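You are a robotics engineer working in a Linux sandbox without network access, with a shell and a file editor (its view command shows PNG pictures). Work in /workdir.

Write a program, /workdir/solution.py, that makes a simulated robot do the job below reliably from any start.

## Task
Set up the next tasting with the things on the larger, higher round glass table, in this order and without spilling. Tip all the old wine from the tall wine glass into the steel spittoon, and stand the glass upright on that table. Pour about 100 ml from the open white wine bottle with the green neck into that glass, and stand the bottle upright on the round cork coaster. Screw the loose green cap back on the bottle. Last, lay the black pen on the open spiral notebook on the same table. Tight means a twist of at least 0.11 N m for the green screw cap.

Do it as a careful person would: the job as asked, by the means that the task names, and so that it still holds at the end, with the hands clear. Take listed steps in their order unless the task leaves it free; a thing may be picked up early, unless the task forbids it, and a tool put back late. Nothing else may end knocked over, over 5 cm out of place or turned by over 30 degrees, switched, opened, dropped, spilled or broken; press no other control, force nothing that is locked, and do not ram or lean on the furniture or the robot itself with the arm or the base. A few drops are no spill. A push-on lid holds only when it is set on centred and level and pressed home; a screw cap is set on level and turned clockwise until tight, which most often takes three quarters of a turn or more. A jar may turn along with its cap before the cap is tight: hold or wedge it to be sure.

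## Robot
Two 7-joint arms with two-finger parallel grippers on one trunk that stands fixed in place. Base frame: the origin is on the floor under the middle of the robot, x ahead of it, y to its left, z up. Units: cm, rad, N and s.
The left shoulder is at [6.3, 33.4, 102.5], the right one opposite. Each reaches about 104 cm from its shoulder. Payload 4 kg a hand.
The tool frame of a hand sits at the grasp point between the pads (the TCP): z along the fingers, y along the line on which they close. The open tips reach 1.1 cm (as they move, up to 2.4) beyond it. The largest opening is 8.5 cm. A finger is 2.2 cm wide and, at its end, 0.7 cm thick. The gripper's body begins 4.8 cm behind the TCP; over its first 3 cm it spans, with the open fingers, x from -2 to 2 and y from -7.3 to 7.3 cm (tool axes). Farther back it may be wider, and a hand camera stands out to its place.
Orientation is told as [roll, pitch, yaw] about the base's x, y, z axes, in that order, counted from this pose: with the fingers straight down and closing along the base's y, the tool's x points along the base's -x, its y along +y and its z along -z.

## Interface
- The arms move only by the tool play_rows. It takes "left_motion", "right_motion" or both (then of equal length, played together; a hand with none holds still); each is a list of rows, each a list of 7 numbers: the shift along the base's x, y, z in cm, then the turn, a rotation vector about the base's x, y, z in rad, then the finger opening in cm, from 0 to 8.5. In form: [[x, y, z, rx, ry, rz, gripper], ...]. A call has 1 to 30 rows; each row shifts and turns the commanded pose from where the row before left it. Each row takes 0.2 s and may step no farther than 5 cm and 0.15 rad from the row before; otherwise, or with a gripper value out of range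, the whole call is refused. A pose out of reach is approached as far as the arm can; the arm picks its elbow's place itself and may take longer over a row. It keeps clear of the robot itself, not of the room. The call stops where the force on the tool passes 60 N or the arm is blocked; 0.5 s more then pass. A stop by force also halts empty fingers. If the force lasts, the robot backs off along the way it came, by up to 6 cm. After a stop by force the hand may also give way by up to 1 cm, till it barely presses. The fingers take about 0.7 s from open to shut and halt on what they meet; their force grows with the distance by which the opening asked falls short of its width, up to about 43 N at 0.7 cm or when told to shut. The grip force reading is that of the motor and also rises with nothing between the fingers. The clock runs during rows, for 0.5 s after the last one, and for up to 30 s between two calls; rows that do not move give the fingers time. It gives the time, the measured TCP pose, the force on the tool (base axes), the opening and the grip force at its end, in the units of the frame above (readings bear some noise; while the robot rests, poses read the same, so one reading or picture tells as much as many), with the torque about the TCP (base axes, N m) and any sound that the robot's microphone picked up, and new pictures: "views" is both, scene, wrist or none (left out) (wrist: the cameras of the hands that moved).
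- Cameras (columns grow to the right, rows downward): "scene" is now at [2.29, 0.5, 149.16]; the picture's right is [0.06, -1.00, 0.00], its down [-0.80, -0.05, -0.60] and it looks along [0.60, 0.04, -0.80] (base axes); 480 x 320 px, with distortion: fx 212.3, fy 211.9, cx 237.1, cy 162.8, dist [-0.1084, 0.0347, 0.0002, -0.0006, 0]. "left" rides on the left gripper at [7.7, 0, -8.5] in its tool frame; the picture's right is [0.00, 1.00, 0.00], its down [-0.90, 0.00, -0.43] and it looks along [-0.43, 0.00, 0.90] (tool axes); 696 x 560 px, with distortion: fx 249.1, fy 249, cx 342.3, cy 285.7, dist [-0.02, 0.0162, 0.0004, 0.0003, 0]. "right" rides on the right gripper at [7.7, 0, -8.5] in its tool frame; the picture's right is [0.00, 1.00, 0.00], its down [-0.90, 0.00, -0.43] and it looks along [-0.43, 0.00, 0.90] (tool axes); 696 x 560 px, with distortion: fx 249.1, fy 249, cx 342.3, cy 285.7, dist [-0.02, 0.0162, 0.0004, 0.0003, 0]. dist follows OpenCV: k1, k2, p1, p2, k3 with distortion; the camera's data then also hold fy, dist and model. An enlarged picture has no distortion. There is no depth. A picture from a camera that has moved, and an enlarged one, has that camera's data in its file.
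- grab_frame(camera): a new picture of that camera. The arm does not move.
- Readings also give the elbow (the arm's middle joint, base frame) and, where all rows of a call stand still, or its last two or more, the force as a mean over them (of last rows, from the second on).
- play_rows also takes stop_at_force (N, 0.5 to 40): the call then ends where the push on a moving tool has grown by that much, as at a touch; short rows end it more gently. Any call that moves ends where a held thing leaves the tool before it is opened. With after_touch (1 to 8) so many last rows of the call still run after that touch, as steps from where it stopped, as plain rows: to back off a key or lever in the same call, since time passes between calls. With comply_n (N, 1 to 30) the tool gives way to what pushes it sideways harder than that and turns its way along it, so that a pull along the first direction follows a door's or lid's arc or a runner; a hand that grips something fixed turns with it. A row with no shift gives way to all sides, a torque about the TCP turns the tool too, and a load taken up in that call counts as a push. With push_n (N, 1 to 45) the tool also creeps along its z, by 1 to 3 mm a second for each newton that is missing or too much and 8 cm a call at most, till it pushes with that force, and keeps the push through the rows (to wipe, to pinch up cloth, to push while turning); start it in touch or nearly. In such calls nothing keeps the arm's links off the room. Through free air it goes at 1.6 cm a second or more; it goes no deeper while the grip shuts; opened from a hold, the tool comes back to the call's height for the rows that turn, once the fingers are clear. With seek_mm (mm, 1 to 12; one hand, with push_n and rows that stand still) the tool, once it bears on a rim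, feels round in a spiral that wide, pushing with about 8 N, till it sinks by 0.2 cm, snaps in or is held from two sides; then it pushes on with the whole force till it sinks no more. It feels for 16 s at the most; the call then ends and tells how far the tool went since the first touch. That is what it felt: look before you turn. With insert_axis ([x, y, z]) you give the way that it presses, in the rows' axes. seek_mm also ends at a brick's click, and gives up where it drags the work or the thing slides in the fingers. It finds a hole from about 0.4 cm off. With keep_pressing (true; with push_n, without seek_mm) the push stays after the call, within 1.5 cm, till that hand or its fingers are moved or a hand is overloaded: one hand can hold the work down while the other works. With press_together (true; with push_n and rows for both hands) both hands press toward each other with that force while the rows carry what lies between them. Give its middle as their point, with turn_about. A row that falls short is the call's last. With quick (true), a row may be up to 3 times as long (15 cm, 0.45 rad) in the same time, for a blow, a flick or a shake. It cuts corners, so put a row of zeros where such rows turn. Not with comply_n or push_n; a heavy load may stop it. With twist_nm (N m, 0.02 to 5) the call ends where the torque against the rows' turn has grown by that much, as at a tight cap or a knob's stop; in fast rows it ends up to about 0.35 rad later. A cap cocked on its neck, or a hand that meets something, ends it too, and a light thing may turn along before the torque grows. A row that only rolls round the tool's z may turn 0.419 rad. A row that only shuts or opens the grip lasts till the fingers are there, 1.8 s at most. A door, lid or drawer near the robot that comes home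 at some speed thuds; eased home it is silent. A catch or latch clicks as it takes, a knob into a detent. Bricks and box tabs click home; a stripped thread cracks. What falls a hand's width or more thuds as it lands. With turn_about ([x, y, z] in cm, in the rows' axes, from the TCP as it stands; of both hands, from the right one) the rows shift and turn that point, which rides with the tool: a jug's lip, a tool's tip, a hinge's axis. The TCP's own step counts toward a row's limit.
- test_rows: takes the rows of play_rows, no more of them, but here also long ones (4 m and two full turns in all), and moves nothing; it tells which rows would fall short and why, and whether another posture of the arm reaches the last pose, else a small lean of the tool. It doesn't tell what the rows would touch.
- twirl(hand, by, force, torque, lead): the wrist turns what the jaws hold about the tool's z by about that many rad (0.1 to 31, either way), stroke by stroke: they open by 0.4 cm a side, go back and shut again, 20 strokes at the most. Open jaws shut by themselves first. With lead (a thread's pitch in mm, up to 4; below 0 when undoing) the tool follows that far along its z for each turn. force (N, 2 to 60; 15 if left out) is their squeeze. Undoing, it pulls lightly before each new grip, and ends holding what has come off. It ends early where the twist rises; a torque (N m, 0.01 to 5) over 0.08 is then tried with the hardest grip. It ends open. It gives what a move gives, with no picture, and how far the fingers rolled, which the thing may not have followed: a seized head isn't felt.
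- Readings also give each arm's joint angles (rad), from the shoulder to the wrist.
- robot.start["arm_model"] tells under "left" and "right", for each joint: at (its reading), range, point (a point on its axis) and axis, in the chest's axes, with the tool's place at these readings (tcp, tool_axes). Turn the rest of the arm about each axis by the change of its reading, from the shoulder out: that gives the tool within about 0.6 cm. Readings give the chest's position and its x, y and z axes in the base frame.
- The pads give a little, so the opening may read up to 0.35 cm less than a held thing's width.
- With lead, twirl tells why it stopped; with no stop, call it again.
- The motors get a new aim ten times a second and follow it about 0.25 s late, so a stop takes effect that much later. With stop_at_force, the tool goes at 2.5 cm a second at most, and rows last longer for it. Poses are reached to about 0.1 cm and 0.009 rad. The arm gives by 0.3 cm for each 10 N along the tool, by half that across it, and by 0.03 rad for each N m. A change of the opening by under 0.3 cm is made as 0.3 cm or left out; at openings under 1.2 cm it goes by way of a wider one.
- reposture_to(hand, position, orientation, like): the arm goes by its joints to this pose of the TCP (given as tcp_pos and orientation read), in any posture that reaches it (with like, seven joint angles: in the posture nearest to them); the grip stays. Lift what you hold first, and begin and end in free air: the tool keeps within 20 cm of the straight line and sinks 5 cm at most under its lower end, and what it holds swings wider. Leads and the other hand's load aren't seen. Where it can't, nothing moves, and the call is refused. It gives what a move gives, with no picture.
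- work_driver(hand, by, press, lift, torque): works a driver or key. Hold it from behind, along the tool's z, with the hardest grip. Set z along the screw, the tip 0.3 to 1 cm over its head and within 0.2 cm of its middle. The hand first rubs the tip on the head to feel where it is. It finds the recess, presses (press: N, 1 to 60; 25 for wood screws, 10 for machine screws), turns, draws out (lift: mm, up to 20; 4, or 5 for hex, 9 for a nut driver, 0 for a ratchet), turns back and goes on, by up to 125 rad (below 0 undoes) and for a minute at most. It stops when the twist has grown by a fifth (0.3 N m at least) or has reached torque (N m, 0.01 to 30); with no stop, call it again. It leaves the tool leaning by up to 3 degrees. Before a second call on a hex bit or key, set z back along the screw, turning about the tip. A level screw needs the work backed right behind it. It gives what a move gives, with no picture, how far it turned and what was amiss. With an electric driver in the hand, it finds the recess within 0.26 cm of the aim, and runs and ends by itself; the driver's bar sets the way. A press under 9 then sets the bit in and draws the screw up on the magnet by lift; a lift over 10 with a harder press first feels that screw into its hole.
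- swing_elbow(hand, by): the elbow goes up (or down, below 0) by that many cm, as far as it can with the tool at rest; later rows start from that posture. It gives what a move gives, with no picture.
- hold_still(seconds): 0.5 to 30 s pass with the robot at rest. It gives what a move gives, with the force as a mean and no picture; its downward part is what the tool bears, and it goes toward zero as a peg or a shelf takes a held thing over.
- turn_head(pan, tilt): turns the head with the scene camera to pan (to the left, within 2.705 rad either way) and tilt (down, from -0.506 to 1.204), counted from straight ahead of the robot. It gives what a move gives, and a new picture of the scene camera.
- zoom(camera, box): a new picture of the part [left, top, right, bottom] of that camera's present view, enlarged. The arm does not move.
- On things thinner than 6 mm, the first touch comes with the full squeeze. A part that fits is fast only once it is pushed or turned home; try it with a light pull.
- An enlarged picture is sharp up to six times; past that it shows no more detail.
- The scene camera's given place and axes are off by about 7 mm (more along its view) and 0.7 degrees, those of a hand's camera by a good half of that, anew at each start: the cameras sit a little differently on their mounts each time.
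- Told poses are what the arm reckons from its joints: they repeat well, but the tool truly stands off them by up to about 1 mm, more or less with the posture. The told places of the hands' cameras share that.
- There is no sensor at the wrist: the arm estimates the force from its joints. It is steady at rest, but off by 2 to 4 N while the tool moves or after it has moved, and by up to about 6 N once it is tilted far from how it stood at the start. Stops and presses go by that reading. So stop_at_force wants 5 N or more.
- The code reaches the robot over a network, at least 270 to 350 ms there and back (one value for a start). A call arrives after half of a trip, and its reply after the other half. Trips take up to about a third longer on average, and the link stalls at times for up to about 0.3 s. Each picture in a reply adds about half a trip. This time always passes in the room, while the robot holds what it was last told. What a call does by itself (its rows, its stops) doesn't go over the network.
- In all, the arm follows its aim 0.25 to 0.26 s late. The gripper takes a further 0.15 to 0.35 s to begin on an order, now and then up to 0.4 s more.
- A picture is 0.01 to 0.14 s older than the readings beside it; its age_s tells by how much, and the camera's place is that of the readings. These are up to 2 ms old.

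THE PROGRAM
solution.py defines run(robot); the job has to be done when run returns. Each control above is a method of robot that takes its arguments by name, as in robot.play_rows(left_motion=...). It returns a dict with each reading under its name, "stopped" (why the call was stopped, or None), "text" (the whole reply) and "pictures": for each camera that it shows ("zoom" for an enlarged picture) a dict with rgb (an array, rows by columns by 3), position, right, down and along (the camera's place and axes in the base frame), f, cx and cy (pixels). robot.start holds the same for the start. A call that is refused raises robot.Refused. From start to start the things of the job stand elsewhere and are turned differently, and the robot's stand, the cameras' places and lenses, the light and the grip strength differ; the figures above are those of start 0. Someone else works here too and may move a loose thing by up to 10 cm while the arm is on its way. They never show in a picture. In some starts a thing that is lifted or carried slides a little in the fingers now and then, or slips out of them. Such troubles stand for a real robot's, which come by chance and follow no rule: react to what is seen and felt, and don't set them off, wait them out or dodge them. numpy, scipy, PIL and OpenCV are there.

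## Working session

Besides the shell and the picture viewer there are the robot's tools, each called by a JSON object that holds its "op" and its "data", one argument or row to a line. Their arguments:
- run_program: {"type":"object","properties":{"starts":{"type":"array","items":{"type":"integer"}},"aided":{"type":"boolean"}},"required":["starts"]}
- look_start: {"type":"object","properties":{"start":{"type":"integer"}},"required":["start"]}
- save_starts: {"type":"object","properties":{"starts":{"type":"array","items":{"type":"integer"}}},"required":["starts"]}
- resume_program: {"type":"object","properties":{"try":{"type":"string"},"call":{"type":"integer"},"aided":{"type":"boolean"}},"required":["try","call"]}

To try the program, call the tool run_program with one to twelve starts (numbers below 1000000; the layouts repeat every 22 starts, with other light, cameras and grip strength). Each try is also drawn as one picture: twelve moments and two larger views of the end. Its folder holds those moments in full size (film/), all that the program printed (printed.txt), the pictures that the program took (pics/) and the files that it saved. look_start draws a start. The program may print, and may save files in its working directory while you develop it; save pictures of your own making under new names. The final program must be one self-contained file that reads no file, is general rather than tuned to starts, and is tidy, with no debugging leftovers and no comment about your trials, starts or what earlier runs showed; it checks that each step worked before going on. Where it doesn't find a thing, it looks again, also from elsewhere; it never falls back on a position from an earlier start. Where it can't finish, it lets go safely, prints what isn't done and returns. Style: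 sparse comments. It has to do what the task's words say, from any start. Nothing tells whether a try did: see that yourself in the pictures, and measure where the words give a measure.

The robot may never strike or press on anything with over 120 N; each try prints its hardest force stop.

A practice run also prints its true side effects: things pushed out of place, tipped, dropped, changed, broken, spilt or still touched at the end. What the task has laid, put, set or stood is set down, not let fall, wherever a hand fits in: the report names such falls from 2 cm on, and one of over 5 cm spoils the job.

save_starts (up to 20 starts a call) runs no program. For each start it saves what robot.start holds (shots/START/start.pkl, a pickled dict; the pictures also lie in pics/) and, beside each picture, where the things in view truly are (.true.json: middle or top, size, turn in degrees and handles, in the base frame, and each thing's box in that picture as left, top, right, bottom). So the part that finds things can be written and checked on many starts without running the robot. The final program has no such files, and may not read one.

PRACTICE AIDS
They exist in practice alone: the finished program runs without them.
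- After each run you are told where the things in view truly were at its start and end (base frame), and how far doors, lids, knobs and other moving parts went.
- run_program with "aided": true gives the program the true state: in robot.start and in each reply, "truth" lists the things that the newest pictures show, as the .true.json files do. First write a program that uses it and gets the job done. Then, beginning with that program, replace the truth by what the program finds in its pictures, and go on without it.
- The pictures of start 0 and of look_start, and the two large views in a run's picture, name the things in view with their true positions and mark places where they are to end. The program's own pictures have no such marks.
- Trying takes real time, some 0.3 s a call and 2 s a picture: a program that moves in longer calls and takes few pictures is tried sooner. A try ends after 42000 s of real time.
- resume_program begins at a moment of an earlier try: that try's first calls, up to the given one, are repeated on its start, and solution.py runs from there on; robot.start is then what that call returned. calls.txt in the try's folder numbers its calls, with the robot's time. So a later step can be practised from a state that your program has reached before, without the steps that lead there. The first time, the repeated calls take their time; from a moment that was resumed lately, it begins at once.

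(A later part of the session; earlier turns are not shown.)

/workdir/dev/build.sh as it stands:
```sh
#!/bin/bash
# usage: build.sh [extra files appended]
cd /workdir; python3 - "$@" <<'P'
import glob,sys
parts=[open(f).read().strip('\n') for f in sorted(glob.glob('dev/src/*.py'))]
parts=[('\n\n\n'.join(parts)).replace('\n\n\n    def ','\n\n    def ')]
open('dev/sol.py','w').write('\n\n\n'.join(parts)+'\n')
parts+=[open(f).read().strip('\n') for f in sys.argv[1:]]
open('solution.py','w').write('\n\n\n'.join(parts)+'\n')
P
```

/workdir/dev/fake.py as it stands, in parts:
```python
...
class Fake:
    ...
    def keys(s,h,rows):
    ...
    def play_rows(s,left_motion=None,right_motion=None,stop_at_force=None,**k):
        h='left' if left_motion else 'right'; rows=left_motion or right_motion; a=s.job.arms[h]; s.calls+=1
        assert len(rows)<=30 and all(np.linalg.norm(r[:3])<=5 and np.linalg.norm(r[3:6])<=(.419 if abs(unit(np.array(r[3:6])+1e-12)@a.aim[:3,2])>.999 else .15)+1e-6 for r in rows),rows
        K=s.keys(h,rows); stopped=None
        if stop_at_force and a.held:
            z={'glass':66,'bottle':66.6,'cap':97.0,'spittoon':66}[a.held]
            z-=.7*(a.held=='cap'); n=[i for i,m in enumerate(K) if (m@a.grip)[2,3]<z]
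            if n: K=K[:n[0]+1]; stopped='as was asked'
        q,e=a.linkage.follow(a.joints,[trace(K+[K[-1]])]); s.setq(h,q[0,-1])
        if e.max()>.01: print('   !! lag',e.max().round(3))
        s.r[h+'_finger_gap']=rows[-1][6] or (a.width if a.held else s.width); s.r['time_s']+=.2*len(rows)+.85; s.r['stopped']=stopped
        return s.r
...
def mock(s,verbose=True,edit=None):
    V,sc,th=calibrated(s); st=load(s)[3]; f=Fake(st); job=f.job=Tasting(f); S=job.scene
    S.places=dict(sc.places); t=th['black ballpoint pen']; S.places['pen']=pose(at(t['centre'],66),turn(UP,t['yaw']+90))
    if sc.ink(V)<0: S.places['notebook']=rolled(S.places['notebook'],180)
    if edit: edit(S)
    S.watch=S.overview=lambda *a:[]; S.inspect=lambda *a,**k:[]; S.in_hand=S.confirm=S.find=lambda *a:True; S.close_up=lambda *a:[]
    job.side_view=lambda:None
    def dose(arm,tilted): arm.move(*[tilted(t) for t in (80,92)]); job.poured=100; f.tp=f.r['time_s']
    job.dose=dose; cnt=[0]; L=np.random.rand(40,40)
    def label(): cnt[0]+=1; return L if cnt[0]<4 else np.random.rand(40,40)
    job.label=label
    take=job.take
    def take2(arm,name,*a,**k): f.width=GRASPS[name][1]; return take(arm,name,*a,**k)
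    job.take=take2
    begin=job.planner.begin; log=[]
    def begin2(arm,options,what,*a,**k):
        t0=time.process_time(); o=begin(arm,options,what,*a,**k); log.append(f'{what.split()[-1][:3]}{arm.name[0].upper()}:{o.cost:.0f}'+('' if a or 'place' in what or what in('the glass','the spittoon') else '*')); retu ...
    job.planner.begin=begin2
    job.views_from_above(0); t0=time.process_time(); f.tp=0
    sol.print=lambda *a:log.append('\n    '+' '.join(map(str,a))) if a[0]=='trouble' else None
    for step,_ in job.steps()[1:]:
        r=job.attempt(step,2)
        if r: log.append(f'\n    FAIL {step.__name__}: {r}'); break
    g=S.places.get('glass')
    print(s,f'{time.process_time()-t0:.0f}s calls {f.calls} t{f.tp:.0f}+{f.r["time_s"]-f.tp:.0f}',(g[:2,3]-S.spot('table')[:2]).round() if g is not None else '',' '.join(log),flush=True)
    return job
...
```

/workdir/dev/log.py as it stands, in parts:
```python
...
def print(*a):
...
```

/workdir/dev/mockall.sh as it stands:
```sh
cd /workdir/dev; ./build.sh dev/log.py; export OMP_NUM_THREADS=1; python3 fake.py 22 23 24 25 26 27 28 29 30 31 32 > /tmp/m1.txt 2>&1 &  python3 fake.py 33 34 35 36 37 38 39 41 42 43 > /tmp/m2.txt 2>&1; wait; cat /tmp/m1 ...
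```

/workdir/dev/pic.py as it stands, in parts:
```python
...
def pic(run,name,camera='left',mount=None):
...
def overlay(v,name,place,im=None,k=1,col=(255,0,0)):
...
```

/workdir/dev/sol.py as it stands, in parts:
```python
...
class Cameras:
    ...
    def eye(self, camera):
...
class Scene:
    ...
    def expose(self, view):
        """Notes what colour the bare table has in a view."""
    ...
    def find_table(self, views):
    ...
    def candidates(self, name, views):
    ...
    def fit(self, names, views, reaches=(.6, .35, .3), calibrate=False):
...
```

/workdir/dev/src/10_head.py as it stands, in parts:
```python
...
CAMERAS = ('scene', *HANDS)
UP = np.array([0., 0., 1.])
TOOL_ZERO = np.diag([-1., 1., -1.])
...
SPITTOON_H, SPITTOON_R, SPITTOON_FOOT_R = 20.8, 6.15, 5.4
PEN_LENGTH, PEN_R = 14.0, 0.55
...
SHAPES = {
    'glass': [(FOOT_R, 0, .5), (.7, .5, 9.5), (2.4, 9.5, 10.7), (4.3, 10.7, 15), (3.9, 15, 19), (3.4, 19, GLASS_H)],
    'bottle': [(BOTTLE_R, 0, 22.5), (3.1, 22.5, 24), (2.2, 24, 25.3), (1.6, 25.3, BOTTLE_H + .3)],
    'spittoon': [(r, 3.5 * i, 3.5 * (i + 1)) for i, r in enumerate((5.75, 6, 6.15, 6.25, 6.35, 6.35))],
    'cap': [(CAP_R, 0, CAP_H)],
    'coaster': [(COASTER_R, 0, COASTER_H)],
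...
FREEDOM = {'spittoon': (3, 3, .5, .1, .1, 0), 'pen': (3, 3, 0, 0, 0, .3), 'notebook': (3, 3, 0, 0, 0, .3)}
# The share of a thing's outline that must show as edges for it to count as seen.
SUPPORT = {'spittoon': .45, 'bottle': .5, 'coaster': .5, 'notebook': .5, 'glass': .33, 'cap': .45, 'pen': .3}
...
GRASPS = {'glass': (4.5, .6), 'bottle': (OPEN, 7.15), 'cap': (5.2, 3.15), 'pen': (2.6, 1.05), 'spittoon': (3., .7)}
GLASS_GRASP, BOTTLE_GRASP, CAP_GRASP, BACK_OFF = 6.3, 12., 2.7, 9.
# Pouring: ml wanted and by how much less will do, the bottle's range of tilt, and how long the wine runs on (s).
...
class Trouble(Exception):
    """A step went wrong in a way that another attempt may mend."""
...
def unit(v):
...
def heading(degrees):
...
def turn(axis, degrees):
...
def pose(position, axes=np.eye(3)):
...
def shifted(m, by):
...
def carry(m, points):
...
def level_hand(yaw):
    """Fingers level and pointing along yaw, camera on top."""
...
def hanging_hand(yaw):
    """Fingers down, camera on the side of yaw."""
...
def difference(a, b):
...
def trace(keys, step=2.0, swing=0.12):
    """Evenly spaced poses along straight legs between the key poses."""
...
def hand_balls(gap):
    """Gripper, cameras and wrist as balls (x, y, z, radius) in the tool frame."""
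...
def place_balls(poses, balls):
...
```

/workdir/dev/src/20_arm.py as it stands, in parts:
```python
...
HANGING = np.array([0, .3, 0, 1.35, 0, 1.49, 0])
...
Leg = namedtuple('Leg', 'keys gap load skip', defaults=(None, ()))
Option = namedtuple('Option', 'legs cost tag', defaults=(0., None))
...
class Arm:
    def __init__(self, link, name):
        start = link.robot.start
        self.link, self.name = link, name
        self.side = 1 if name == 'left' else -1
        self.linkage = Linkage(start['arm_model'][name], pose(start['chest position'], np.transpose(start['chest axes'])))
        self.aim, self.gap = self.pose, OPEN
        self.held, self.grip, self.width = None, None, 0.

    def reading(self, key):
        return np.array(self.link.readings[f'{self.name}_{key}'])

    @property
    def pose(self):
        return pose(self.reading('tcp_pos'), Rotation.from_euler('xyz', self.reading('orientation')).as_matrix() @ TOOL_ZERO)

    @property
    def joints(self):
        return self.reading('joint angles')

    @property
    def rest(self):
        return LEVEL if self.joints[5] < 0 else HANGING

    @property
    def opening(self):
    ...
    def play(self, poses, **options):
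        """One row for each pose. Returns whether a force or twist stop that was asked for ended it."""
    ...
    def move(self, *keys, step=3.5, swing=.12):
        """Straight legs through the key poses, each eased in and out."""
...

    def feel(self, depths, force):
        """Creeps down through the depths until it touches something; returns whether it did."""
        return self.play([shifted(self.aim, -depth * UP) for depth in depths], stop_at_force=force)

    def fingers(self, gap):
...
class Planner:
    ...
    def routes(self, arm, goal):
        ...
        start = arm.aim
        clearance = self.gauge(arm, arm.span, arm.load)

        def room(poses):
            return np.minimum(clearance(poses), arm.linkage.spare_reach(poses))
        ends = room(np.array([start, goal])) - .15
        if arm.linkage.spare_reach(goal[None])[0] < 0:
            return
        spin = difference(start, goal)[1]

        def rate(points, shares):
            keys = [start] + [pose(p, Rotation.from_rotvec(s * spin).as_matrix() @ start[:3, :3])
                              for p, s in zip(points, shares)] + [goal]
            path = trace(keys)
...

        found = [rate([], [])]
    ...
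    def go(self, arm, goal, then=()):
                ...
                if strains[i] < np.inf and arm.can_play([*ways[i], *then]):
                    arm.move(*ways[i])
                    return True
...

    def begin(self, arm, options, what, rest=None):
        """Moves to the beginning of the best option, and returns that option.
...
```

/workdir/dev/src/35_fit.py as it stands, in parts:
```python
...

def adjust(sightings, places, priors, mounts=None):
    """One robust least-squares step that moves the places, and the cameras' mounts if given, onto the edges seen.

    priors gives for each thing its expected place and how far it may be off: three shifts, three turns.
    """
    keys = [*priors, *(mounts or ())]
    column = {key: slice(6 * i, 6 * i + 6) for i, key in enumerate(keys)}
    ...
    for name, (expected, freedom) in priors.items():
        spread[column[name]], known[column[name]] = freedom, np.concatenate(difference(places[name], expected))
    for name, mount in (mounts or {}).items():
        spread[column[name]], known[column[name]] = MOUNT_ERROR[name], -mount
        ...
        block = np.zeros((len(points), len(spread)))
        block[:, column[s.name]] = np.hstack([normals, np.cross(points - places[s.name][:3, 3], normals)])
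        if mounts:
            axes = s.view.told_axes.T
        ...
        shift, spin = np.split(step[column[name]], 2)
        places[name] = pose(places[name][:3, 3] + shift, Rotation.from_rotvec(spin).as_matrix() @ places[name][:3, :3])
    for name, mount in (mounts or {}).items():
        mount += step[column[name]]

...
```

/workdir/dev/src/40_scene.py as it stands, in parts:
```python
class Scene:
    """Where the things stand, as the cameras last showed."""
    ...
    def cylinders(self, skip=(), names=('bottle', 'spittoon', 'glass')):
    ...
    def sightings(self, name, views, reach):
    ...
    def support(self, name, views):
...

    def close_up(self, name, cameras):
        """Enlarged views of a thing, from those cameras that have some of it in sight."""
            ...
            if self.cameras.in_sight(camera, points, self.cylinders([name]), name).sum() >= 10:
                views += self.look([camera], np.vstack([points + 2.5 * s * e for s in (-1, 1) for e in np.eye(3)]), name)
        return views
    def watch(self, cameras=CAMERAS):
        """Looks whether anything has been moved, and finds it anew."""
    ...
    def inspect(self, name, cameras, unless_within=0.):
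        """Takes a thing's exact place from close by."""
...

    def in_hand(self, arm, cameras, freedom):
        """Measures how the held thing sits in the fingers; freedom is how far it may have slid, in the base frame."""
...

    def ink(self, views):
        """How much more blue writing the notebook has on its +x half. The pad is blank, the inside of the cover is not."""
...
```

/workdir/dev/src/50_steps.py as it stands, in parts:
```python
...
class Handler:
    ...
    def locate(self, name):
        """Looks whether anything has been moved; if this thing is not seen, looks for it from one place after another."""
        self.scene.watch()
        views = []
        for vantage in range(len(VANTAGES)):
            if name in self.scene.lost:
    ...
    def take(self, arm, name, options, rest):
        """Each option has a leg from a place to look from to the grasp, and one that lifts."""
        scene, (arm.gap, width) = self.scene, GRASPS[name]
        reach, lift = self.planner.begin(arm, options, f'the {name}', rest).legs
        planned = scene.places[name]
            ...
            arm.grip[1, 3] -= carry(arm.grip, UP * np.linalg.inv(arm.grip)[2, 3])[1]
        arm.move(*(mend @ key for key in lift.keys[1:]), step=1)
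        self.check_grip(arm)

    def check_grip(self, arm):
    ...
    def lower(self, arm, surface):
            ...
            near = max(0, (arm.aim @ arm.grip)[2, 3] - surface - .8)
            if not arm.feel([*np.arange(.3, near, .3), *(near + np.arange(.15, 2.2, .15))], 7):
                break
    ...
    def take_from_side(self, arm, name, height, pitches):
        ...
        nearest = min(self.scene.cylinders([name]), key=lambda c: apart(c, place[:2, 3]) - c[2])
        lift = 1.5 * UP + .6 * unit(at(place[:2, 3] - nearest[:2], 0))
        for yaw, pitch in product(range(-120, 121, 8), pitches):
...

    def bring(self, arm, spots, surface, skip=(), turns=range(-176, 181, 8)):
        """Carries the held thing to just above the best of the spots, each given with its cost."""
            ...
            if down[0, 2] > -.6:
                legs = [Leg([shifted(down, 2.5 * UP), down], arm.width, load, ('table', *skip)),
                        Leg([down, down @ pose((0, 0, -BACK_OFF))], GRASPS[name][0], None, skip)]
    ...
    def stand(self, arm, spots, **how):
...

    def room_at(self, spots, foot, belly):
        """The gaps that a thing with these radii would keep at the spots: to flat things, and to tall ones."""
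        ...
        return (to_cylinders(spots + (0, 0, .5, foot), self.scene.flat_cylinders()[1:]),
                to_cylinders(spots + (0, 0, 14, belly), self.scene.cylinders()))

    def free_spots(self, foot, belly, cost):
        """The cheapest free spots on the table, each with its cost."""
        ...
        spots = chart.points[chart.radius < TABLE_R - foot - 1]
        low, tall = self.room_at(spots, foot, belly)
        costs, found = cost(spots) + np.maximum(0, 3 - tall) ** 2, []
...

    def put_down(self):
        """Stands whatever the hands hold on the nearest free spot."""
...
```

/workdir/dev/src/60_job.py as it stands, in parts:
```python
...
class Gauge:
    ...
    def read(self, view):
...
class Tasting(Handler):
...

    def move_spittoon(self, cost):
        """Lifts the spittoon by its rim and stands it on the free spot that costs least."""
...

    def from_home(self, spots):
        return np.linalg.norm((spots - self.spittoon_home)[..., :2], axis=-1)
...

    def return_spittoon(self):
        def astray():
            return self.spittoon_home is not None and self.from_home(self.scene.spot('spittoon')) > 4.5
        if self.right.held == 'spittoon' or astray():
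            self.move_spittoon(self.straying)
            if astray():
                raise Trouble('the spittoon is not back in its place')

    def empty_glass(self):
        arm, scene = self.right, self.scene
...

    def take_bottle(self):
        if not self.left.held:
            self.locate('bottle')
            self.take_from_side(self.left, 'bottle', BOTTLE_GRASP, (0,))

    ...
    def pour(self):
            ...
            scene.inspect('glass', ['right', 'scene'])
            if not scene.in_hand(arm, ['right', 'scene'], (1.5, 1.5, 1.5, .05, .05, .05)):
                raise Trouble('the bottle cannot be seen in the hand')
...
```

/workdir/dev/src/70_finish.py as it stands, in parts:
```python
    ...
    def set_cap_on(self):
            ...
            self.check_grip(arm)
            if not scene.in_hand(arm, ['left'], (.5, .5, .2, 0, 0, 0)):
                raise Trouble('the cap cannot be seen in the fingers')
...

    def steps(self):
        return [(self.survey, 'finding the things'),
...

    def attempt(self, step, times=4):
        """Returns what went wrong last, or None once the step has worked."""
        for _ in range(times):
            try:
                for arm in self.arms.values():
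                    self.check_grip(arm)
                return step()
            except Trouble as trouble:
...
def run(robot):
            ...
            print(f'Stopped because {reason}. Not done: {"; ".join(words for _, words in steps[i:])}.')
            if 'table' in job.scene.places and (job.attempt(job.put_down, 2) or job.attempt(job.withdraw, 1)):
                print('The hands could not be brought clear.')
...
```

View /workdir/dev/v/a.png

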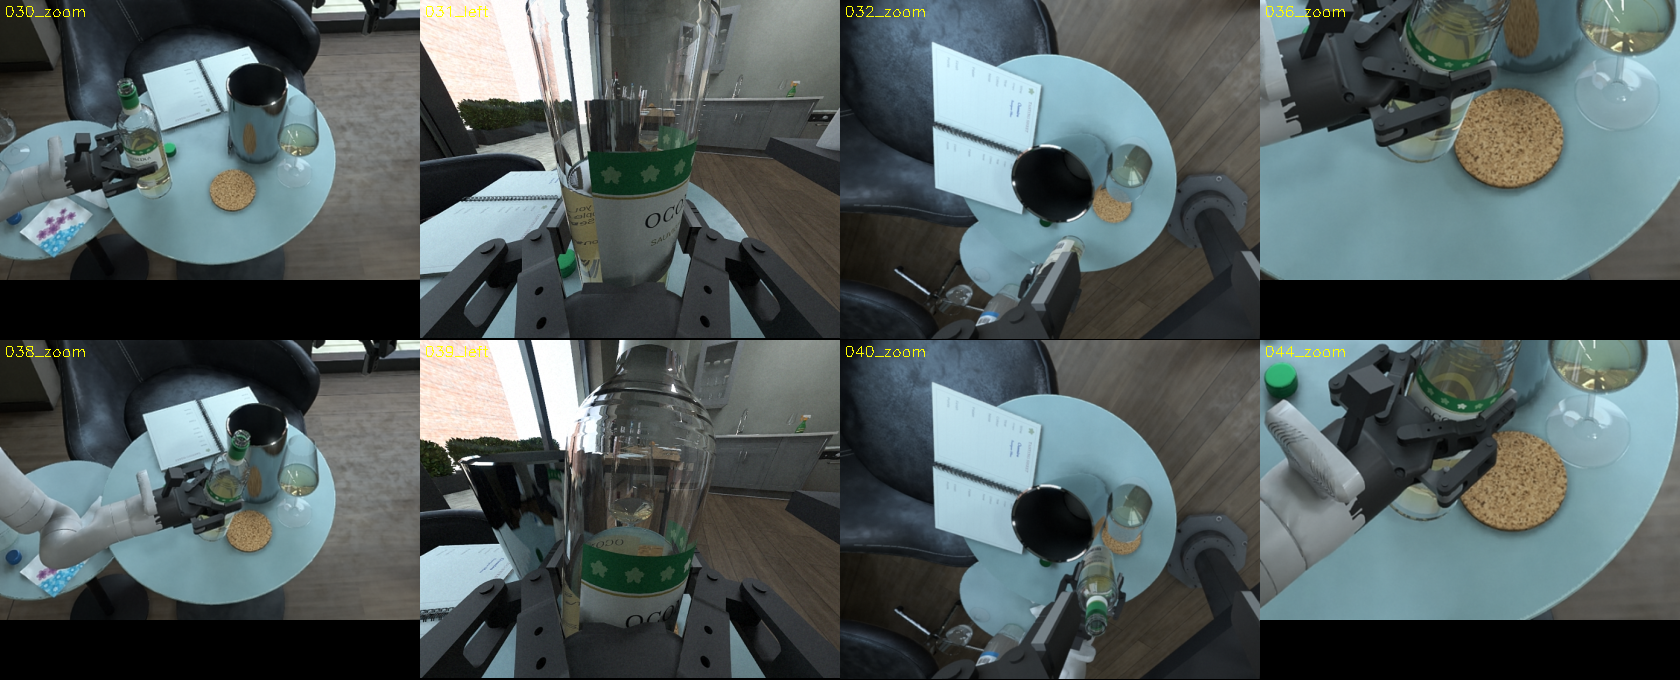

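```bash
cd /workdir; cat > /tmp/ed.py <<'E'
def sub(f,a,b,n=1):
    p='/workdir/dev/src/'+f; s=open(p).read()
    assert s.count(a)>=1,(f,a)
    assert n!=1 or s.count(a)==1,(f,a,s.count(a))
    open(p,'w').write(s.replace(a,b))
def between(f,a,b,new):
    p='/workdir/dev/src/'+f; s=open(p).read()
    i=s.index(a); j=s.index(b,i+1) if b else len(s)
    open(p,'w').write(s[:i]+new+s[j:])
E
cp /tmp/ed.py dev/ed.py; cp -r dev/src dev/src_bak_017
python3 - <<'E'
import sys; sys.path.insert(0,'/workdir/dev')
from ed import *
# adjust in a frame
sub('35_fit.py',"def adjust(sightings, places, priors, mounts=None):","def adjust(sightings, places, priors, mounts=None, frame=None):")
sub('35_fit.py',"""three shifts, three turns.
    \"\"\"
""","""three shifts and three turns,
    in that frame if one is given.
    \"\"\"
    frames = {name: pose(places[name][:3, 3]) if frame is None else frame for name in priors}
""")
sub('35_fit.py',"""        spread[column[name]], known[column[name]] = freedom, np.concatenate(difference(places[name], expected))
""","""        back = np.linalg.inv(frames[name]) @ expected @ np.linalg.inv(places[name]) @ frames[name]
        spread[column[name]], known[column[name]] = freedom, np.concatenate(difference(np.eye(4), back))
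""")
sub('35_fit.py',"""        block[:, column[s.name]] = np.hstack([normals, np.cross(points - places[s.name][:3, 3], normals)])
""","""        axes, origin = frames[s.name][:3, :3], frames[s.name][:3, 3]
        block[:, column[s.name]] = np.hstack([normals @ axes, np.cross(points - origin, normals) @ axes])
""")
sub('35_fit.py',"""        places[name] = pose(places[name][:3, 3] + shift, Rotation.from_rotvec(spin).as_matrix() @ places[name][:3, :3])
""","""        places[name] = frames[name] @ pose(shift, Rotation.from_rotvec(spin).as_matrix()) @ np.linalg.inv(frames[name]) @ places[name]
""")
sub('10_head.py',"""# The share of a thing's outline""","""# The same in the fingers (tool frame), and the slides along its axis that are tried as first guesses.
PLAY = {'bottle': ((1.5, .2, .5, 0, .1, .02), (0, -2.5, -5)),
        'glass': ((1, .15, .4, 0, .08, .02), (0, -1.5, 2.5)),
        'cap': ((.5, .5, .2, 0, 0, 0), (0,))}
# The share of a thing's outline""")
sub('10_head.py',"GLASS_GRASP, BOTTLE_GRASP, CAP_GRASP, BACK_OFF = 6.3, 12., 2.7, 9.","GLASS_GRASP, BOTTLE_GRASP, CAP_GRASP = 6.3, 12., 2.7\nHOVER, BACK_OFF = 3.5, 9.")
between('40_scene.py',"    def in_hand(","    def ink(",'''    def in_hand(self, arm, cameras=CAMERAS, unless_within=0.):
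        """Measures how the held thing sits in the fingers. Returns whether it was seen."""
        name, expected = arm.held, arm.pose @ arm.grip
        self.places[name], (freedom, slides), rated = expected, PLAY[name], []
        views = self.close_up(name, cameras, 2.5 - min(slides) / 2)
        for slide in slides:
            self.places[name] = guess = expected @ pose(slide * UP)
            for reach in (2, 1.5, .8, .4, .3) if views else ():
                adjust(self.sightings(name, views, reach), self.places, {name: (guess, freedom)}, frame=arm.pose)
            share, count = self.support(name, views)
            rated.append((share * (count >= 8) - .08 * bool(slide), self.places.pop(name)))
        share, place = max(rated, key=lambda r: r[0])
        if share >= SUPPORT[name] and np.linalg.norm((place - expected)[:3, 3]) > unless_within:
            arm.grip = np.linalg.inv(arm.pose) @ place
        return share >= SUPPORT[name]

''')
sub('40_scene.py',"def close_up(self, name, cameras):","def close_up(self, name, cameras, margin=2.5):")
sub('40_scene.py',"points + 2.5 * s * e","points + margin * s * e")
# guarded carry
sub('20_arm.py',"self.held, self.grip, self.width = None, None, 0.","self.held, self.grip, self.width, self.burden = None, None, 0., 0.")
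sub('20_arm.py','''    @property
    def span(self):''','''    @property
    def weight(self):
        return -float(self.reading('contact_force')[2])

    @property
    def span(self):''')
sub('20_arm.py','''    def feel(self''','''    def travel(self, keys):
        """Moves through the key poses; with the bottle slowly, so as to stop at once if it slides down onto something."""
        if self.held != 'bottle':
            return self.move(*keys)
        path, stops = list(trace([self.aim, *keys], 2, .08)[1:]), 0
        self.check_weight()
        while self.play(path, stop_at_force=6):
            self.check_weight()
            passed = np.argmin([np.linalg.norm(np.concatenate(difference(self.aim, p)) * np.repeat([1, 25], 3)) for p in path])
            path, stops = path[passed + 1:] or path[-1:], stops + 1
            if stops > 8:
                raise Trouble(f'something is in the way of the {self.held}')
        self.check_weight()

    def check_weight(self):
        if self.weight < self.burden - 6.5:
            self.move(shifted(self.aim, HOVER * UP), step=1)
            self.burden = self.weight
            raise Trouble(f'the weight of the {self.held} was no longer on the hand')

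    def feel(self''')
sub('20_arm.py',"                    arm.move(*ways[i])","                    arm.travel(ways[i])")
sub('20_arm.py',"""        def rate(points, shares):
""","""        floor = (-np.inf, -np.inf, min(start[2, 3], goal[2, 3]) if arm.held else -np.inf)

        def rate(points, shares):
""")
sub('20_arm.py',"keys = [start] + [pose(p, Rot","keys = [start] + [pose(np.maximum(p, floor), Rot")
sub('20_arm.py',"        spin = difference(start, goal)[1]\n\n        floor","        spin = difference(start, goal)[1]\n        floor")
# steps
sub('50_steps.py',"reach, lift = self.planner.begin(arm, options, f'the {name}', rest).legs","reach, lift = self.planner.begin(arm, options, f'the {name}', rest).legs[:2]")
sub('50_steps.py',"""        arm.move(*(mend @ key for key in lift.keys[1:]), step=1)
""","""        arm.move(*(mend @ key for key in lift.keys[1:]), step=1.2)
        arm.burden = arm.weight
""")
sub('50_steps.py',"[*np.arange(.3, near, .3), ","[*np.arange(.4, near, .4), ")
sub('50_steps.py',"lift = 1.5 * UP + .6 * unit(","lift = HOVER * UP + .9 * unit(")
sub('50_steps.py',"Leg([shifted(down, 2.5 * UP), down], arm.width","Leg([shifted(down, hover * UP), down], arm.width")
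sub('50_steps.py',"def bring(self, arm, spots, surface, skip=(), turns=range(-176, 181, 8)):","def bring(self, arm, spots, surface, skip=(), turns=range(-176, 181, 8), hover=HOVER):")
sub('50_steps.py',"def room_at(self, spots, foot, belly):","def room_at(self, spots, foot, belly, skip=()):")
sub('50_steps.py',"belly), self.scene.cylinders()))","belly), self.scene.cylinders(skip)))")
sub('50_steps.py',"def free_spots(self, foot, belly, cost):","def free_spots(self, foot, belly, cost, skip=()):")
sub('50_steps.py',"low, tall = self.room_at(spots, foot, belly)","low, tall = self.room_at(spots, foot, belly, skip)")
between('50_steps.py',"    def put_down(",None,'''    def put_down(self, arm):
        """Stands what a hand holds on the nearest free spot."""
        radius = PEN_LENGTH / 2 if arm.held == 'pen' else max(r for r, _, _ in SHAPES[arm.held])
        self.stand(arm, self.free_spots(radius + .5, radius + 1.5, lambda s: np.linalg.norm(s - arm.aim[:3, 3], axis=1)))
''')
between('60_job.py',"    def move_spittoon(","    def from_home(",'''    def spittoon_spots(self, cost):
        return self.free_spots(SPITTOON_FOOT_R, SPITTOON_R + .2, cost, ['spittoon'])

    def move_spittoon(self, cost):
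        """Lifts the spittoon by its rim and stands it on the free spot that costs least."""
        arm, scene = self.right, self.scene
        if not arm.held:
            self.locate('spittoon')
            place, (gap, width), options = scene.places['spittoon'], GRASPS['spittoon'], []
            if self.spittoon_home is None:
                self.spittoon_home = carry(place, SPITTOON_H / 2 * UP)
            for (price, spot), side, way in product(self.spittoon_spots(cost)[::3], range(0, 360, 15), (-90, 90)):
                grasp = place @ pose(SPITTOON_R * heading(side) + (SPITTOON_H - 1) * UP, hanging_hand(side + way))
                down = shifted(grasp, spot - place[:3, 3])
                options.append(Option([Leg([grasp @ pose((0, 0, -BACK_OFF)), grasp], gap, None, ('spittoon',)),
                                       Leg([grasp, shifted(grasp, 2.5 * UP)], width, None, ('spittoon',)),
                                       Leg([down, shifted(down, (BACK_OFF + 2) * UP)], gap, None, ('spittoon',))], price))
            self.take(arm, 'spittoon', options, HANGING)
        self.stand(arm, self.spittoon_spots(cost), turns=[0, -10, 10], hover=2.5)
        scene.inspect('spittoon', [arm.name, 'scene'])

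''')
between('60_job.py',"    def return_spittoon(","    def empty_glass(",'''    def return_spittoon(self):
        def astray():
            return self.from_home(carry(self.scene.places['spittoon'], SPITTOON_H / 2 * UP))
        if self.right.held == 'spittoon' or self.spittoon_home is not None and astray() > 4.4:
            self.move_spittoon(self.straying)
            if astray() > 4.8:
                raise Trouble('the spittoon is not back in its place')

''')
sub('60_job.py',"""            self.scene.watch()
            self.stand(self.right""","""            self.scene.watch()
            self.scene.in_hand(self.right, ['right', 'scene'], 1)
            self.stand(self.right""")
sub('60_job.py',"""    def take_bottle(self):
""","""    def take_bottle(self):
        if self.left.held and np.linalg.inv(self.left.grip)[2, 3] > BOTTLE_GRASP + 4.5:
            self.put_down(self.left)
""")
sub('60_job.py',"scene.in_hand(arm, ['right', 'scene'], (1.5, 1.5, 1.5, .05, .05, .05))","scene.in_hand(arm, ['right', 'scene'])")
sub('70_finish.py',"scene.in_hand(arm, ['left'], (.5, .5, .2, 0, 0, 0))","scene.in_hand(arm, ['left'])")
sub('70_finish.py','''    def steps(self):''','''    def leave_off(self):
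        for arm in self.arms.values():
            if arm.held == 'spittoon':
                self.move_spittoon(self.straying)
            elif arm.held:
                self.put_down(arm)

    def steps(self):''')
sub('70_finish.py',"job.attempt(job.put_down, 2)","job.attempt(job.leave_off, 2)")
sub('70_finish.py',"""        for _ in range(times):
            try:
                for arm in self.arms.values():
                    self.check_grip(arm)
""","""        reason = None
        for _ in range(times):
            try:
                for arm in self.arms.values():
                    self.check_grip(arm)
                    if reason and arm.held in ('bottle', 'glass'):
                        self.scene.in_hand(arm, CAMERAS, 1)
""")
sub('70_finish.py',"def attempt(self, step, times=4):","def attempt(self, step, times=5):")
E
sed -i 's/S.in_hand=S.confirm=S.find=lambda \*a:True/S.in_hand=S.confirm=S.find=lambda *a,**k:True/' dev/fake.py
cat dev/cal.py | head -30; cat > dev/t7.py <<'E'
from pic import *
import types
run='017_start46'
def test(names,p,o,label):
    V=[pic(run,n,c) for n,c in names]
    arm=types.SimpleNamespace(held='bottle',pose=pose(p,Rotation.from_euler('xyz',o).as_matrix()@TOOL_ZERO))
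    arm.grip=np.linalg.inv(pose(12*UP,level_hand(0)))
    S=Scene(None); S.close_up=lambda *a:V
    for v in V: v.blockers=place_balls(arm.pose,hand_balls(7.15))
    old=arm.grip; t=time.time()
    print(label,S.in_hand(arm),[d.round(2) for d in difference(old,arm.grip)],'grasp at',np.linalg.inv(arm.grip)[:3,3].round(1),time.time()-t)
    return [overlay(v,'bottle',arm.pose@arm.grip) for v in V]
ims=test([('030_zoom','scene'),('031_left','left'),('032_zoom','right')],[54.62,18.6,79.35],[-0.71,1.57,1.17],'before')
ims+=test([('038_zoom','scene'),('039_left','left'),('040_zoom','right')],[53.46,2.04,81.01],[-0.53,1.54,1.35],'after')
for i,im in enumerate(ims): cv2.imwrite(f'v/i{i}.png',im[...,::-1])
E
cd dev; ./build.sh; python3 t7.py
```

```text
from t6 import *
import os
def calibrated(s):
    V,M,th,st=load(s); sc=Scene(types.SimpleNamespace(mounts=M))
    f=f'/tmp/cal{s}.pkl'
    if os.path.exists(f):
        sc.places,m=pickle.load(open(f,'rb'))
        for k in M: M[k][:]=m[k]
        for v in V: sc.expose(v)
        return V,sc,th
    W=[View(st['pictures'][c],c,M[c],V[0].blockers) for c in ('scene','left','right')]
    sc.find_table(W)
    for v in V: sc.expose(v)
    for n in ('spittoon','bottle','coaster'): sc.places[n]=sc.candidates(n,V)[0]
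    sc.fit(['table','spittoon','bottle','coaster'],V,(2,1.5,1,.6,.4,.3),True)
    for n in ('notebook','glass','cap'):
        sc.places[n]=sc.candidates(n,V)[0]; sc.settle(n,V)
    sc.fit(['table','spittoon','bottle','coaster','glass','cap'],V,(.35,.3),True)
    pickle.dump((sc.places,M),open(f,'wb'))
    return V,sc,thTraceback (most recent call last):
  File "/workdir/dev/t7.py", line 13, in <module>
    ims=test([('030_zoom','scene'),('031_left','left'),('032_zoom','right')],[54.62,18.6,79.35],[-0.71,1.57,1.17],'before')
  File "/workdir/dev/t7.py", line 10, in test
    old=arm.grip; t=time.time()
                    ^^^^
NameError: name 'time' is not defined. Did you forget to import 'time'?
```

```bash
cd /workdir/dev; sed -i 's/^import types/import types,time/' t7.py; python3 t7.py; python3 mont.py v/a.png 3 560 v/i[0-5].png
```

```text
before False [array([0., 0., 0.]), array([0., 0., 0.])] grasp at [ 0. -0. 12.] 0.08970761299133301
after False [array([0., 0., 0.]), array([0., 0., 0.])] grasp at [ 0. -0. 12.] 0.08707499504089355
```

View /workdir/dev/v/a.png

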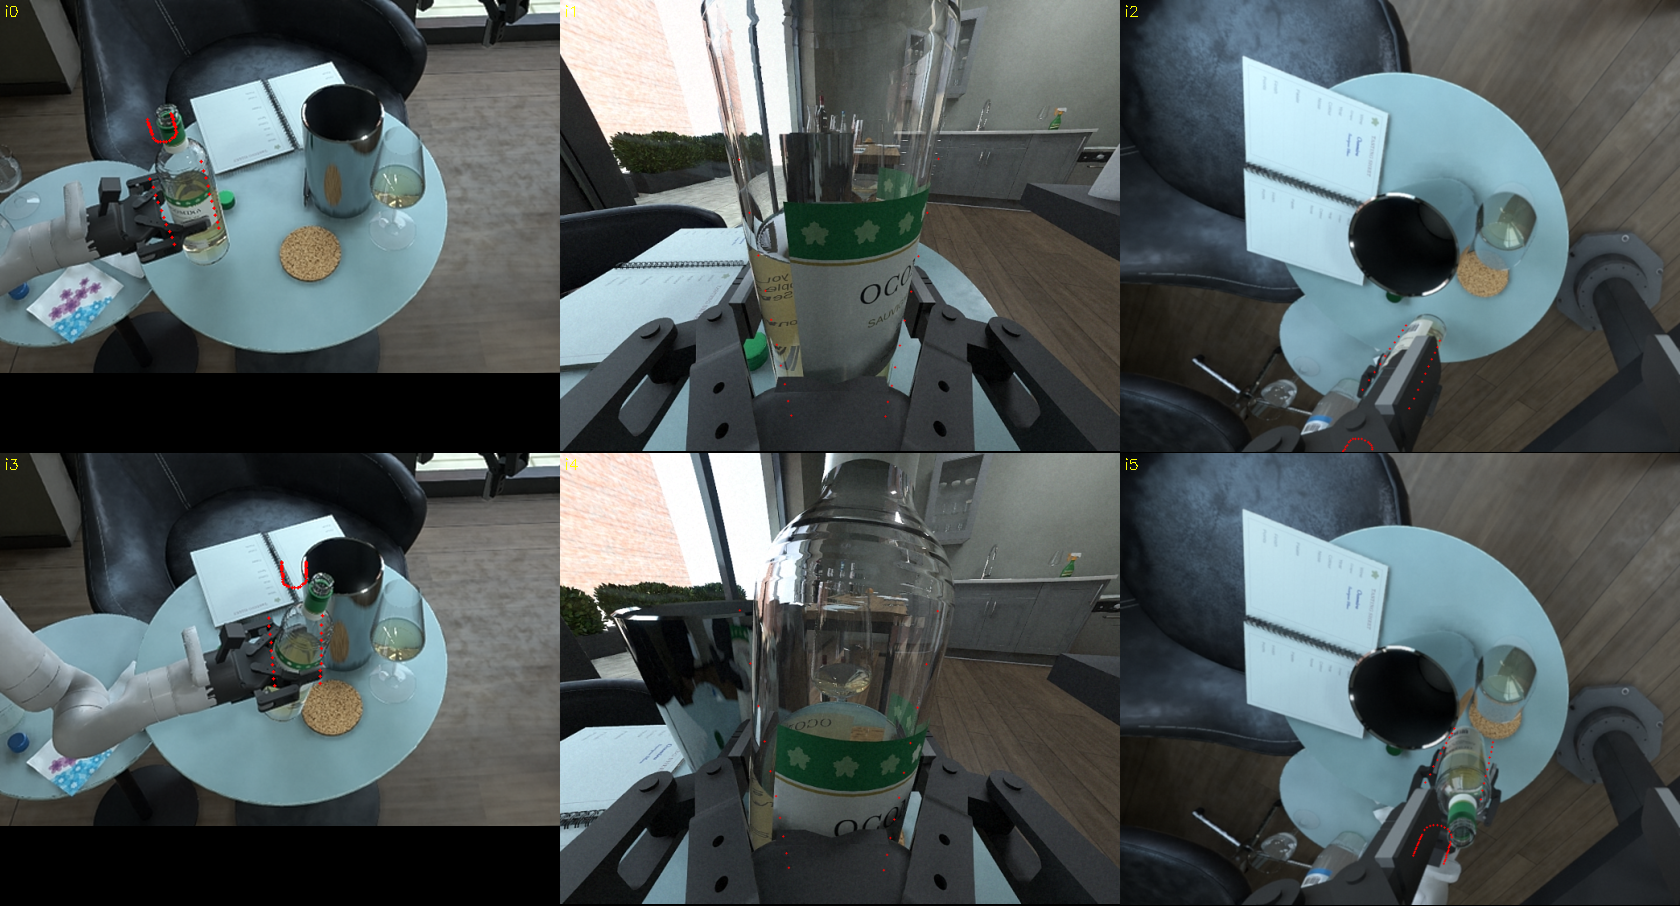

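```bash
cd /workdir/dev; cat >> pic.py <<'E'
CAM=pose((7.7,0,-8.5),np.array([[0,1,0],[-.903,0,-.43],[-.43,0,.903]]).T)
def load_run(run,names,arms={}):
    """views with own-hand blockers and shared mounts"""
    M={c:np.zeros(6) for c in CAMERAS}; V={}
    for n in names:
        v=pic(run,n); p=v.told_position
        v.camera='scene' if p[2]>140 and p[0]<10 else 'left' if (n.endswith('left') or p[1]>8) else 'right'; v.mount=M[v.camera]; V[n]=v
    return V,M
E
cat > t7.py <<'E'
from pic import *
import types,time,os
run='017_start46'
V,M=load_run(run,['000_scene','000_left','000_right','001_zoom','002_zoom','003_zoom','010_zoom','011_zoom','012_zoom','030_zoom','031_left','032_zoom','038_zoom','039_left','040_zoom'])
print({n:(v.camera,v.told_position.round().tolist()) for n,v in V.items()})
S=Scene(types.SimpleNamespace(mounts=M)); L=list(V.values())
S.find_table(L[:3]); W=[S.expose(v) for v in L[3:9]]; [S.expose(v) for v in L[9:]]
for n in ('spittoon','bottle','coaster'): S.places[n]=S.candidates(n,W)[0]
S.fit(['table','spittoon','bottle','coaster'],W,(2,1.5,1,.6,.4,.3),True); print(M,S.spot('bottle'))
del S.places['bottle']
def test(names,p,o,label):
    U=[V[n] for n in names]
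    arm=types.SimpleNamespace(held='bottle',pose=pose(p,Rotation.from_euler('xyz',o).as_matrix()@TOOL_ZERO))
    arm.grip=np.linalg.inv(pose(12*UP,level_hand(0)))
    S.close_up=lambda *a:U
    for v in U: v.blockers=place_balls(arm.pose,hand_balls(7.15))
    old=arm.grip; t=time.time()
    print(label,S.in_hand(arm),[d.round(2) for d in difference(old,arm.grip)],'grasp at',np.linalg.inv(arm.grip)[:3,3].round(1),time.time()-t)
    return [overlay(v,'bottle',arm.pose@arm.grip) for v in U]
ims=test(['030_zoom','031_left'],[54.62,18.6,79.35],[-0.71,1.57,1.17],'before')
ims+=test(['038_zoom','039_left'],[53.46,2.04,81.01],[-0.53,1.54,1.35],'after')
for i,im in enumerate(ims): cv2.imwrite(f'v/i{i}.png',im[...,::-1])
E
python3 t7.py;  python3 mont.py v/a.png 2 700 v/i[0-3].png
```

```text
{'000_scene': ('scene', [3.0, -1.0, 150.0]), '000_left': ('left', [26.0, 18.0, 127.0]), '000_right': ('right', [27.0, -15.0, 127.0]), '001_zoom': ('scene', [3.0, -1.0, 150.0]), '002_zoom': ('left', [26.0, 18.0, 127.0]), '003_zoom': ('right', [27.0, -15.0, 127.0]), '010_zoom': ('scene', [3.0, -1.0, 150.0]), '011_zoom': ('left', [61.0, 31.0, 119.0]), '012_zoom': ('right', [61.0, -22.0, 120.0]), '030_zoom': ('scene', [3.0, -1.0, 150.0]), '031_left': ('left', [52.0, 27.0, 87.0]), '032_zoom': ('right', [61.0, -22.0, 120.0]), '038_zoom': ('scene', [3.0, -1.0, 150.0]), '039_left': ('left', [51.0, 10.0, 89.0]), '040_zoom': ('right', [61.0, -22.0, 120.0])}
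{'scene': array([-0.26549142, -0.23018554,  0.2219031 ,  0.00797258, -0.01425175,
       -0.00037565]), 'left': array([ 0.27366067,  0.0945662 ,  0.2771061 , -0.00334388,  0.00613087,
        0.00683269]), 'right': array([-0.37132888,  0.09933183, -0.61902417,  0.00208468, -0.00463813,
       -0.00204549])} [55.12984481 18.16779189 66.        ]
before True [array([ 0.45, -0.04,  0.15]), array([0., 0., 0.])] grasp at [-0.1 -0.  11.6] 0.05918526649475098
after False [array([0., 0., 0.]), array([0., 0., 0.])] grasp at [ 0. -0. 12.] 0.05960965156555176
```

View /workdir/dev/v/a.png

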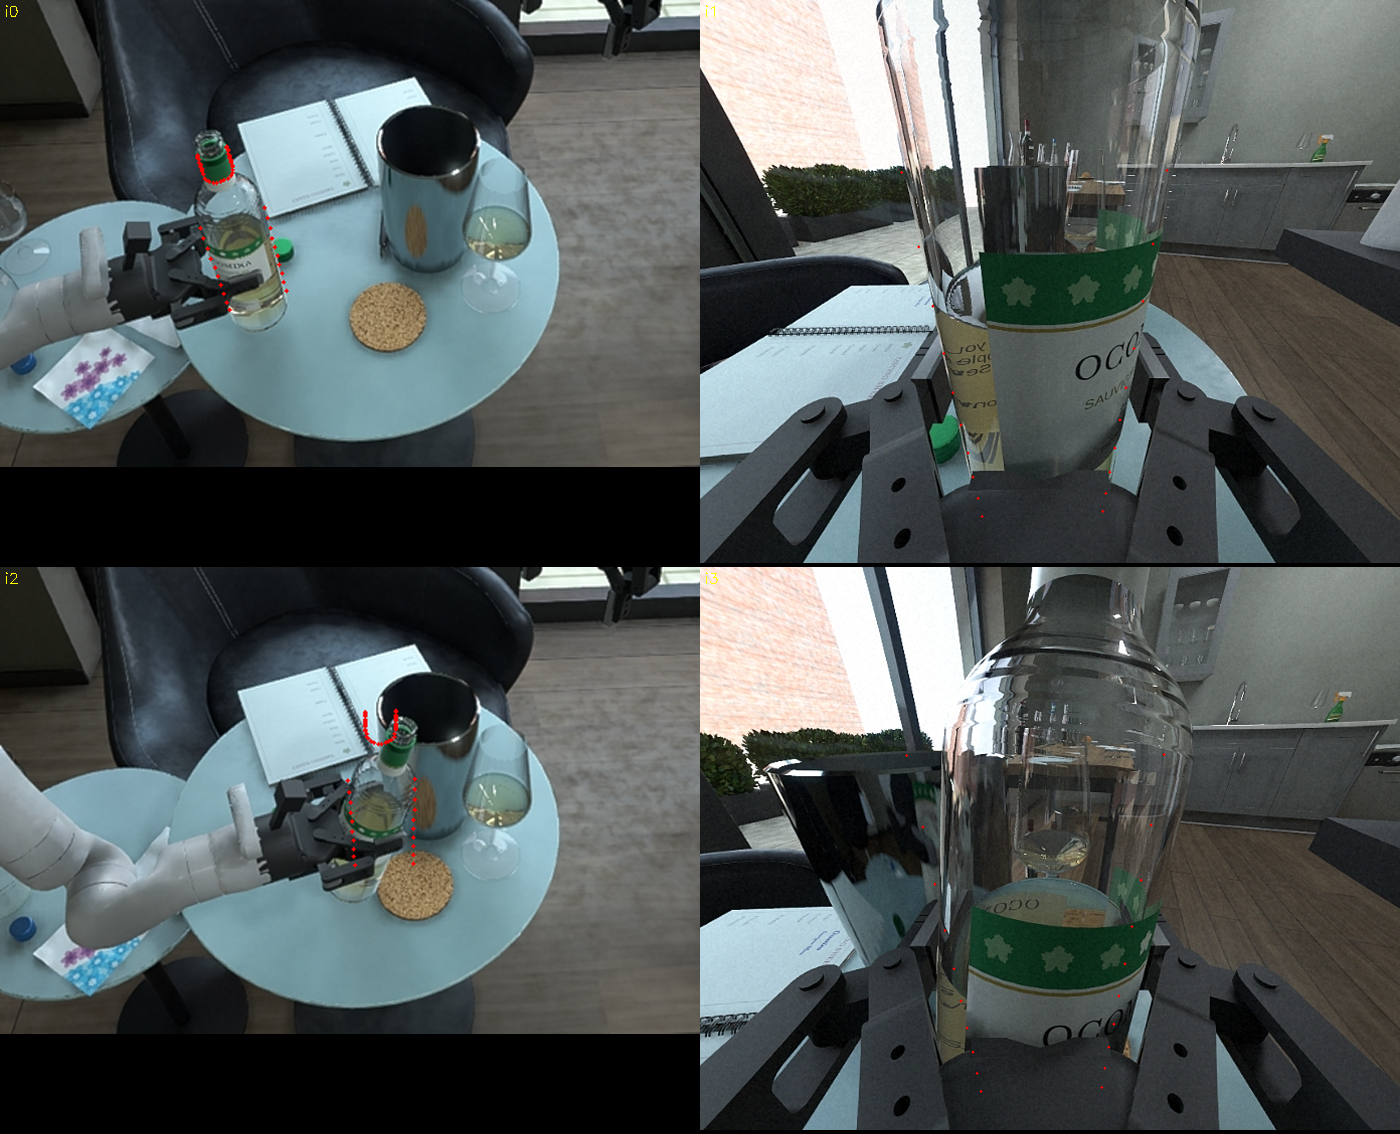

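```bash
cd /workdir/dev; python3 - <<'E'
from ed import *
between('10_head.py',"# The same in the fingers","# The share of a thing's outline","""# The same in the fingers (tool frame), then first guesses: slides along the thing, and pivots (degrees) in the jaws.
PLAY = {'bottle': ((1.5, .2, .5, 0, .1, .02), (0, -2.5, -5), (0, -12, 12)),
        'glass': ((1, .15, .4, 0, .08, .02), (0, -1.5, 2.5), (0, -12, 12)),
        'cap': ((.5, .5, .2, 0, 0, 0), (0,), (0,))}
""")
sub('40_scene.py',"(freedom, slides), rated","(freedom, slides, pivots), rated")
sub('40_scene.py',"""        for slide in slides:
            self.places[name] = guess = expected @ pose(slide * UP)
""","""        for slide, pivot in product(slides, pivots):
            self.places[name] = guess = arm.pose @ pose((0, 0, 0), turn((0, 1, 0), pivot)) @ arm.grip @ pose(slide * UP)
""")
sub('40_scene.py',".08 * bool(slide)",".08 * bool(slide or pivot)")
E
./build.sh; python3 t7.py | tail -2; ./mockall.sh
```

```text
before True [array([ 0.45, -0.04,  0.15]), array([0., 0., 0.])] grasp at [-0.1 -0.  11.6] 0.1727313995361328
after True [array([-3.2 , -0.67, -5.  ]), array([ 0.  , -0.24,  0.04])] grasp at [ 1.3 -0.1 16. ] 0.17621517181396484bash: ./mockall.sh: Permission denied
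```

```bash
cd /workdir/dev; chmod +x mockall.sh; sed -i 's/if stop_at_force and a.held:/if stop_at_force and stop_at_force!=6 and a.held:/; s/s.r\[.time_s.\]+=.2\*len(rows)+.85/s.r["time_s"]+=sum(max(.2,np.linalg.norm(r[:3])\/2.5*bool(stop_at_force)) for r in rows)+.85/' fake.py; time ./mockall.sh
```

```text
22 9s calls 72 t123+136 [-15. -15.] glaR:0 spiR:33 glaR:8 botL:0 glaR:21 glaL:61 botL:0 capL:21 botL:174 penR:95 notR:37
23 10s calls 86 t117+164 [-21.  -6.] glaR:0 spiR:40 glaR:3 botL:0 glaR:11 glaL:58 botL:23 capL:23 botL:174 spiR:9 spiR:10 penR:81 notR:14 spiR:2 spiR:4
24 11s calls 80 t121+146 [-16. -14.] glaR:0 spiR:33 glaR:24 botL:0 glaR:20 glaL:63 botL:0 capL:21 botL:174 spiR:5 spiR:5 penL:102 notL:10
25 10s calls 86 t117+165 [-15. -15.] glaR:0 spiR:44 glaR:10 botL:0 glaR:20 glaL:61 botL:1 capL:21 botL:174 spiR:7 spiR:8 penR:96 notR:14 spiR:0 spiR:0
26 9s calls 76 t122+159 [-18. -12.] glaR:0 spiR:33 glaR:18 botL:0 glaR:11 glaL:64 botL:0 capL:21 botL:174 penR:82 notR:17
27 7s calls 70 t121+126 [-18. -12.] glaR:0 spiR:33 glaR:24 botL:0 glaR:11 glaL:66 botL:0 capL:21 botL:174 penR:67 notR:10
28 7s calls 72 t121+133 [-15. -15.] glaR:0 spiR:33 glaR:8 botL:0 glaR:22 glaL:61 botL:1 capL:21 botL:174 penR:88 notR:10
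29 10s calls 89 t114+176 [-16. -14.] glaR:0 spiR:53 glaR:29 botL:0 glaR:14 glaL:69 botL:0 capL:21 botL:174 spiR:5 spiR:5 penL:95 notL:11 spiR:0 spiR:0
30 7s calls 74 t121+131 [-19. -10.] glaR:0 spiR:33 glaR:14 botL:18 glaR:11 glaL:65 botL:1 capL:21 botL:174 penR:65 notR:5
31 8s calls 72 t142+154 [  1. -21.] glaR:0 spiR:33 glaR:61 botL:0 glaR:11 glaL:58 botL:1 capL:21 botL:174 penL:74 notL:7
32 7s calls 71 t122+131 [-15. -12.] glaR:5 spiR:33 glaR:88 botL:19 glaR:11 glaL:77 botL:3 capL:21 botL:174 penR:68 notR:6
33 14s calls 74 t124+143 [-20.  -8.] glaR:0 spiR:33 glaR:29 botL:15 glaR:11 glaL:60 botL:4 capL:21 botL:174 penR:65 notR:9
34 9s calls 83 t117+158 [-18. -12.] glaR:0 spiR:33 glaR:5 botL:0 glaR:13 glaL:60 botL:1 capL:21 botL:174 spiR:3 spiR:3 penR:90 notR:10
35 11s calls 71 t134+118 [-18. -12.] glaR:7 spiR:33 glaR:42 botL:2 glaR:11 glaL:72 botL:1 capL:21 botL:174 penL:73 notL:7
36 8s calls 72 t121+138 [-15. -15.] glaR:0 spiR:33 glaR:31 botL:0 glaR:24 glaL:61 botL:1 capL:21 botL:174 penR:116 notR:10
37 8s calls 71 t124+127 [-19. -10.] glaR:0 spiR:34 glaR:10 botL:0 glaR:11 glaL:59 botL:0 capL:21 botL:174 penR:71 notR:8
38 7s calls 73 t122+131 [-19. -10.] glaR:0 spiR:33 glaR:19 botL:0 glaR:11 glaL:63 botL:0 capL:21 botL:174 penR:71 notR:10
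39 6s calls 71 t124+127 [-19. -10.] glaR:2 spiR:33 glaR:8 botL:0 glaR:11 glaL:59 botL:1 capL:21 botL:174 penR:66 notR:15
41 8s calls 80 t135+138 [-21.  -4.] spiR:13 spiR:20 glaR:0 spiR:34 glaR:0 botL:2 glaR:11 glaL:58 botL:29 capL:21 botL:174 penR:74 notR:13
42 7s calls 70 t120+123 [-16. -14.] glaR:0 spiR:34 glaR:48 botL:0 glaR:11 glaL:70 botL:1 capL:21 botL:174 penL:66 notL:5
43 9s calls 79 t120+156 [-15. -15.] glaR:0 spiR:33 glaR:16 botL:0 glaR:14 glaL:64 botL:0 capL:21 botL:174 penR:132 notR:37
real	1m43.971s
user	3m15.498s
sys	0m0.782s
```

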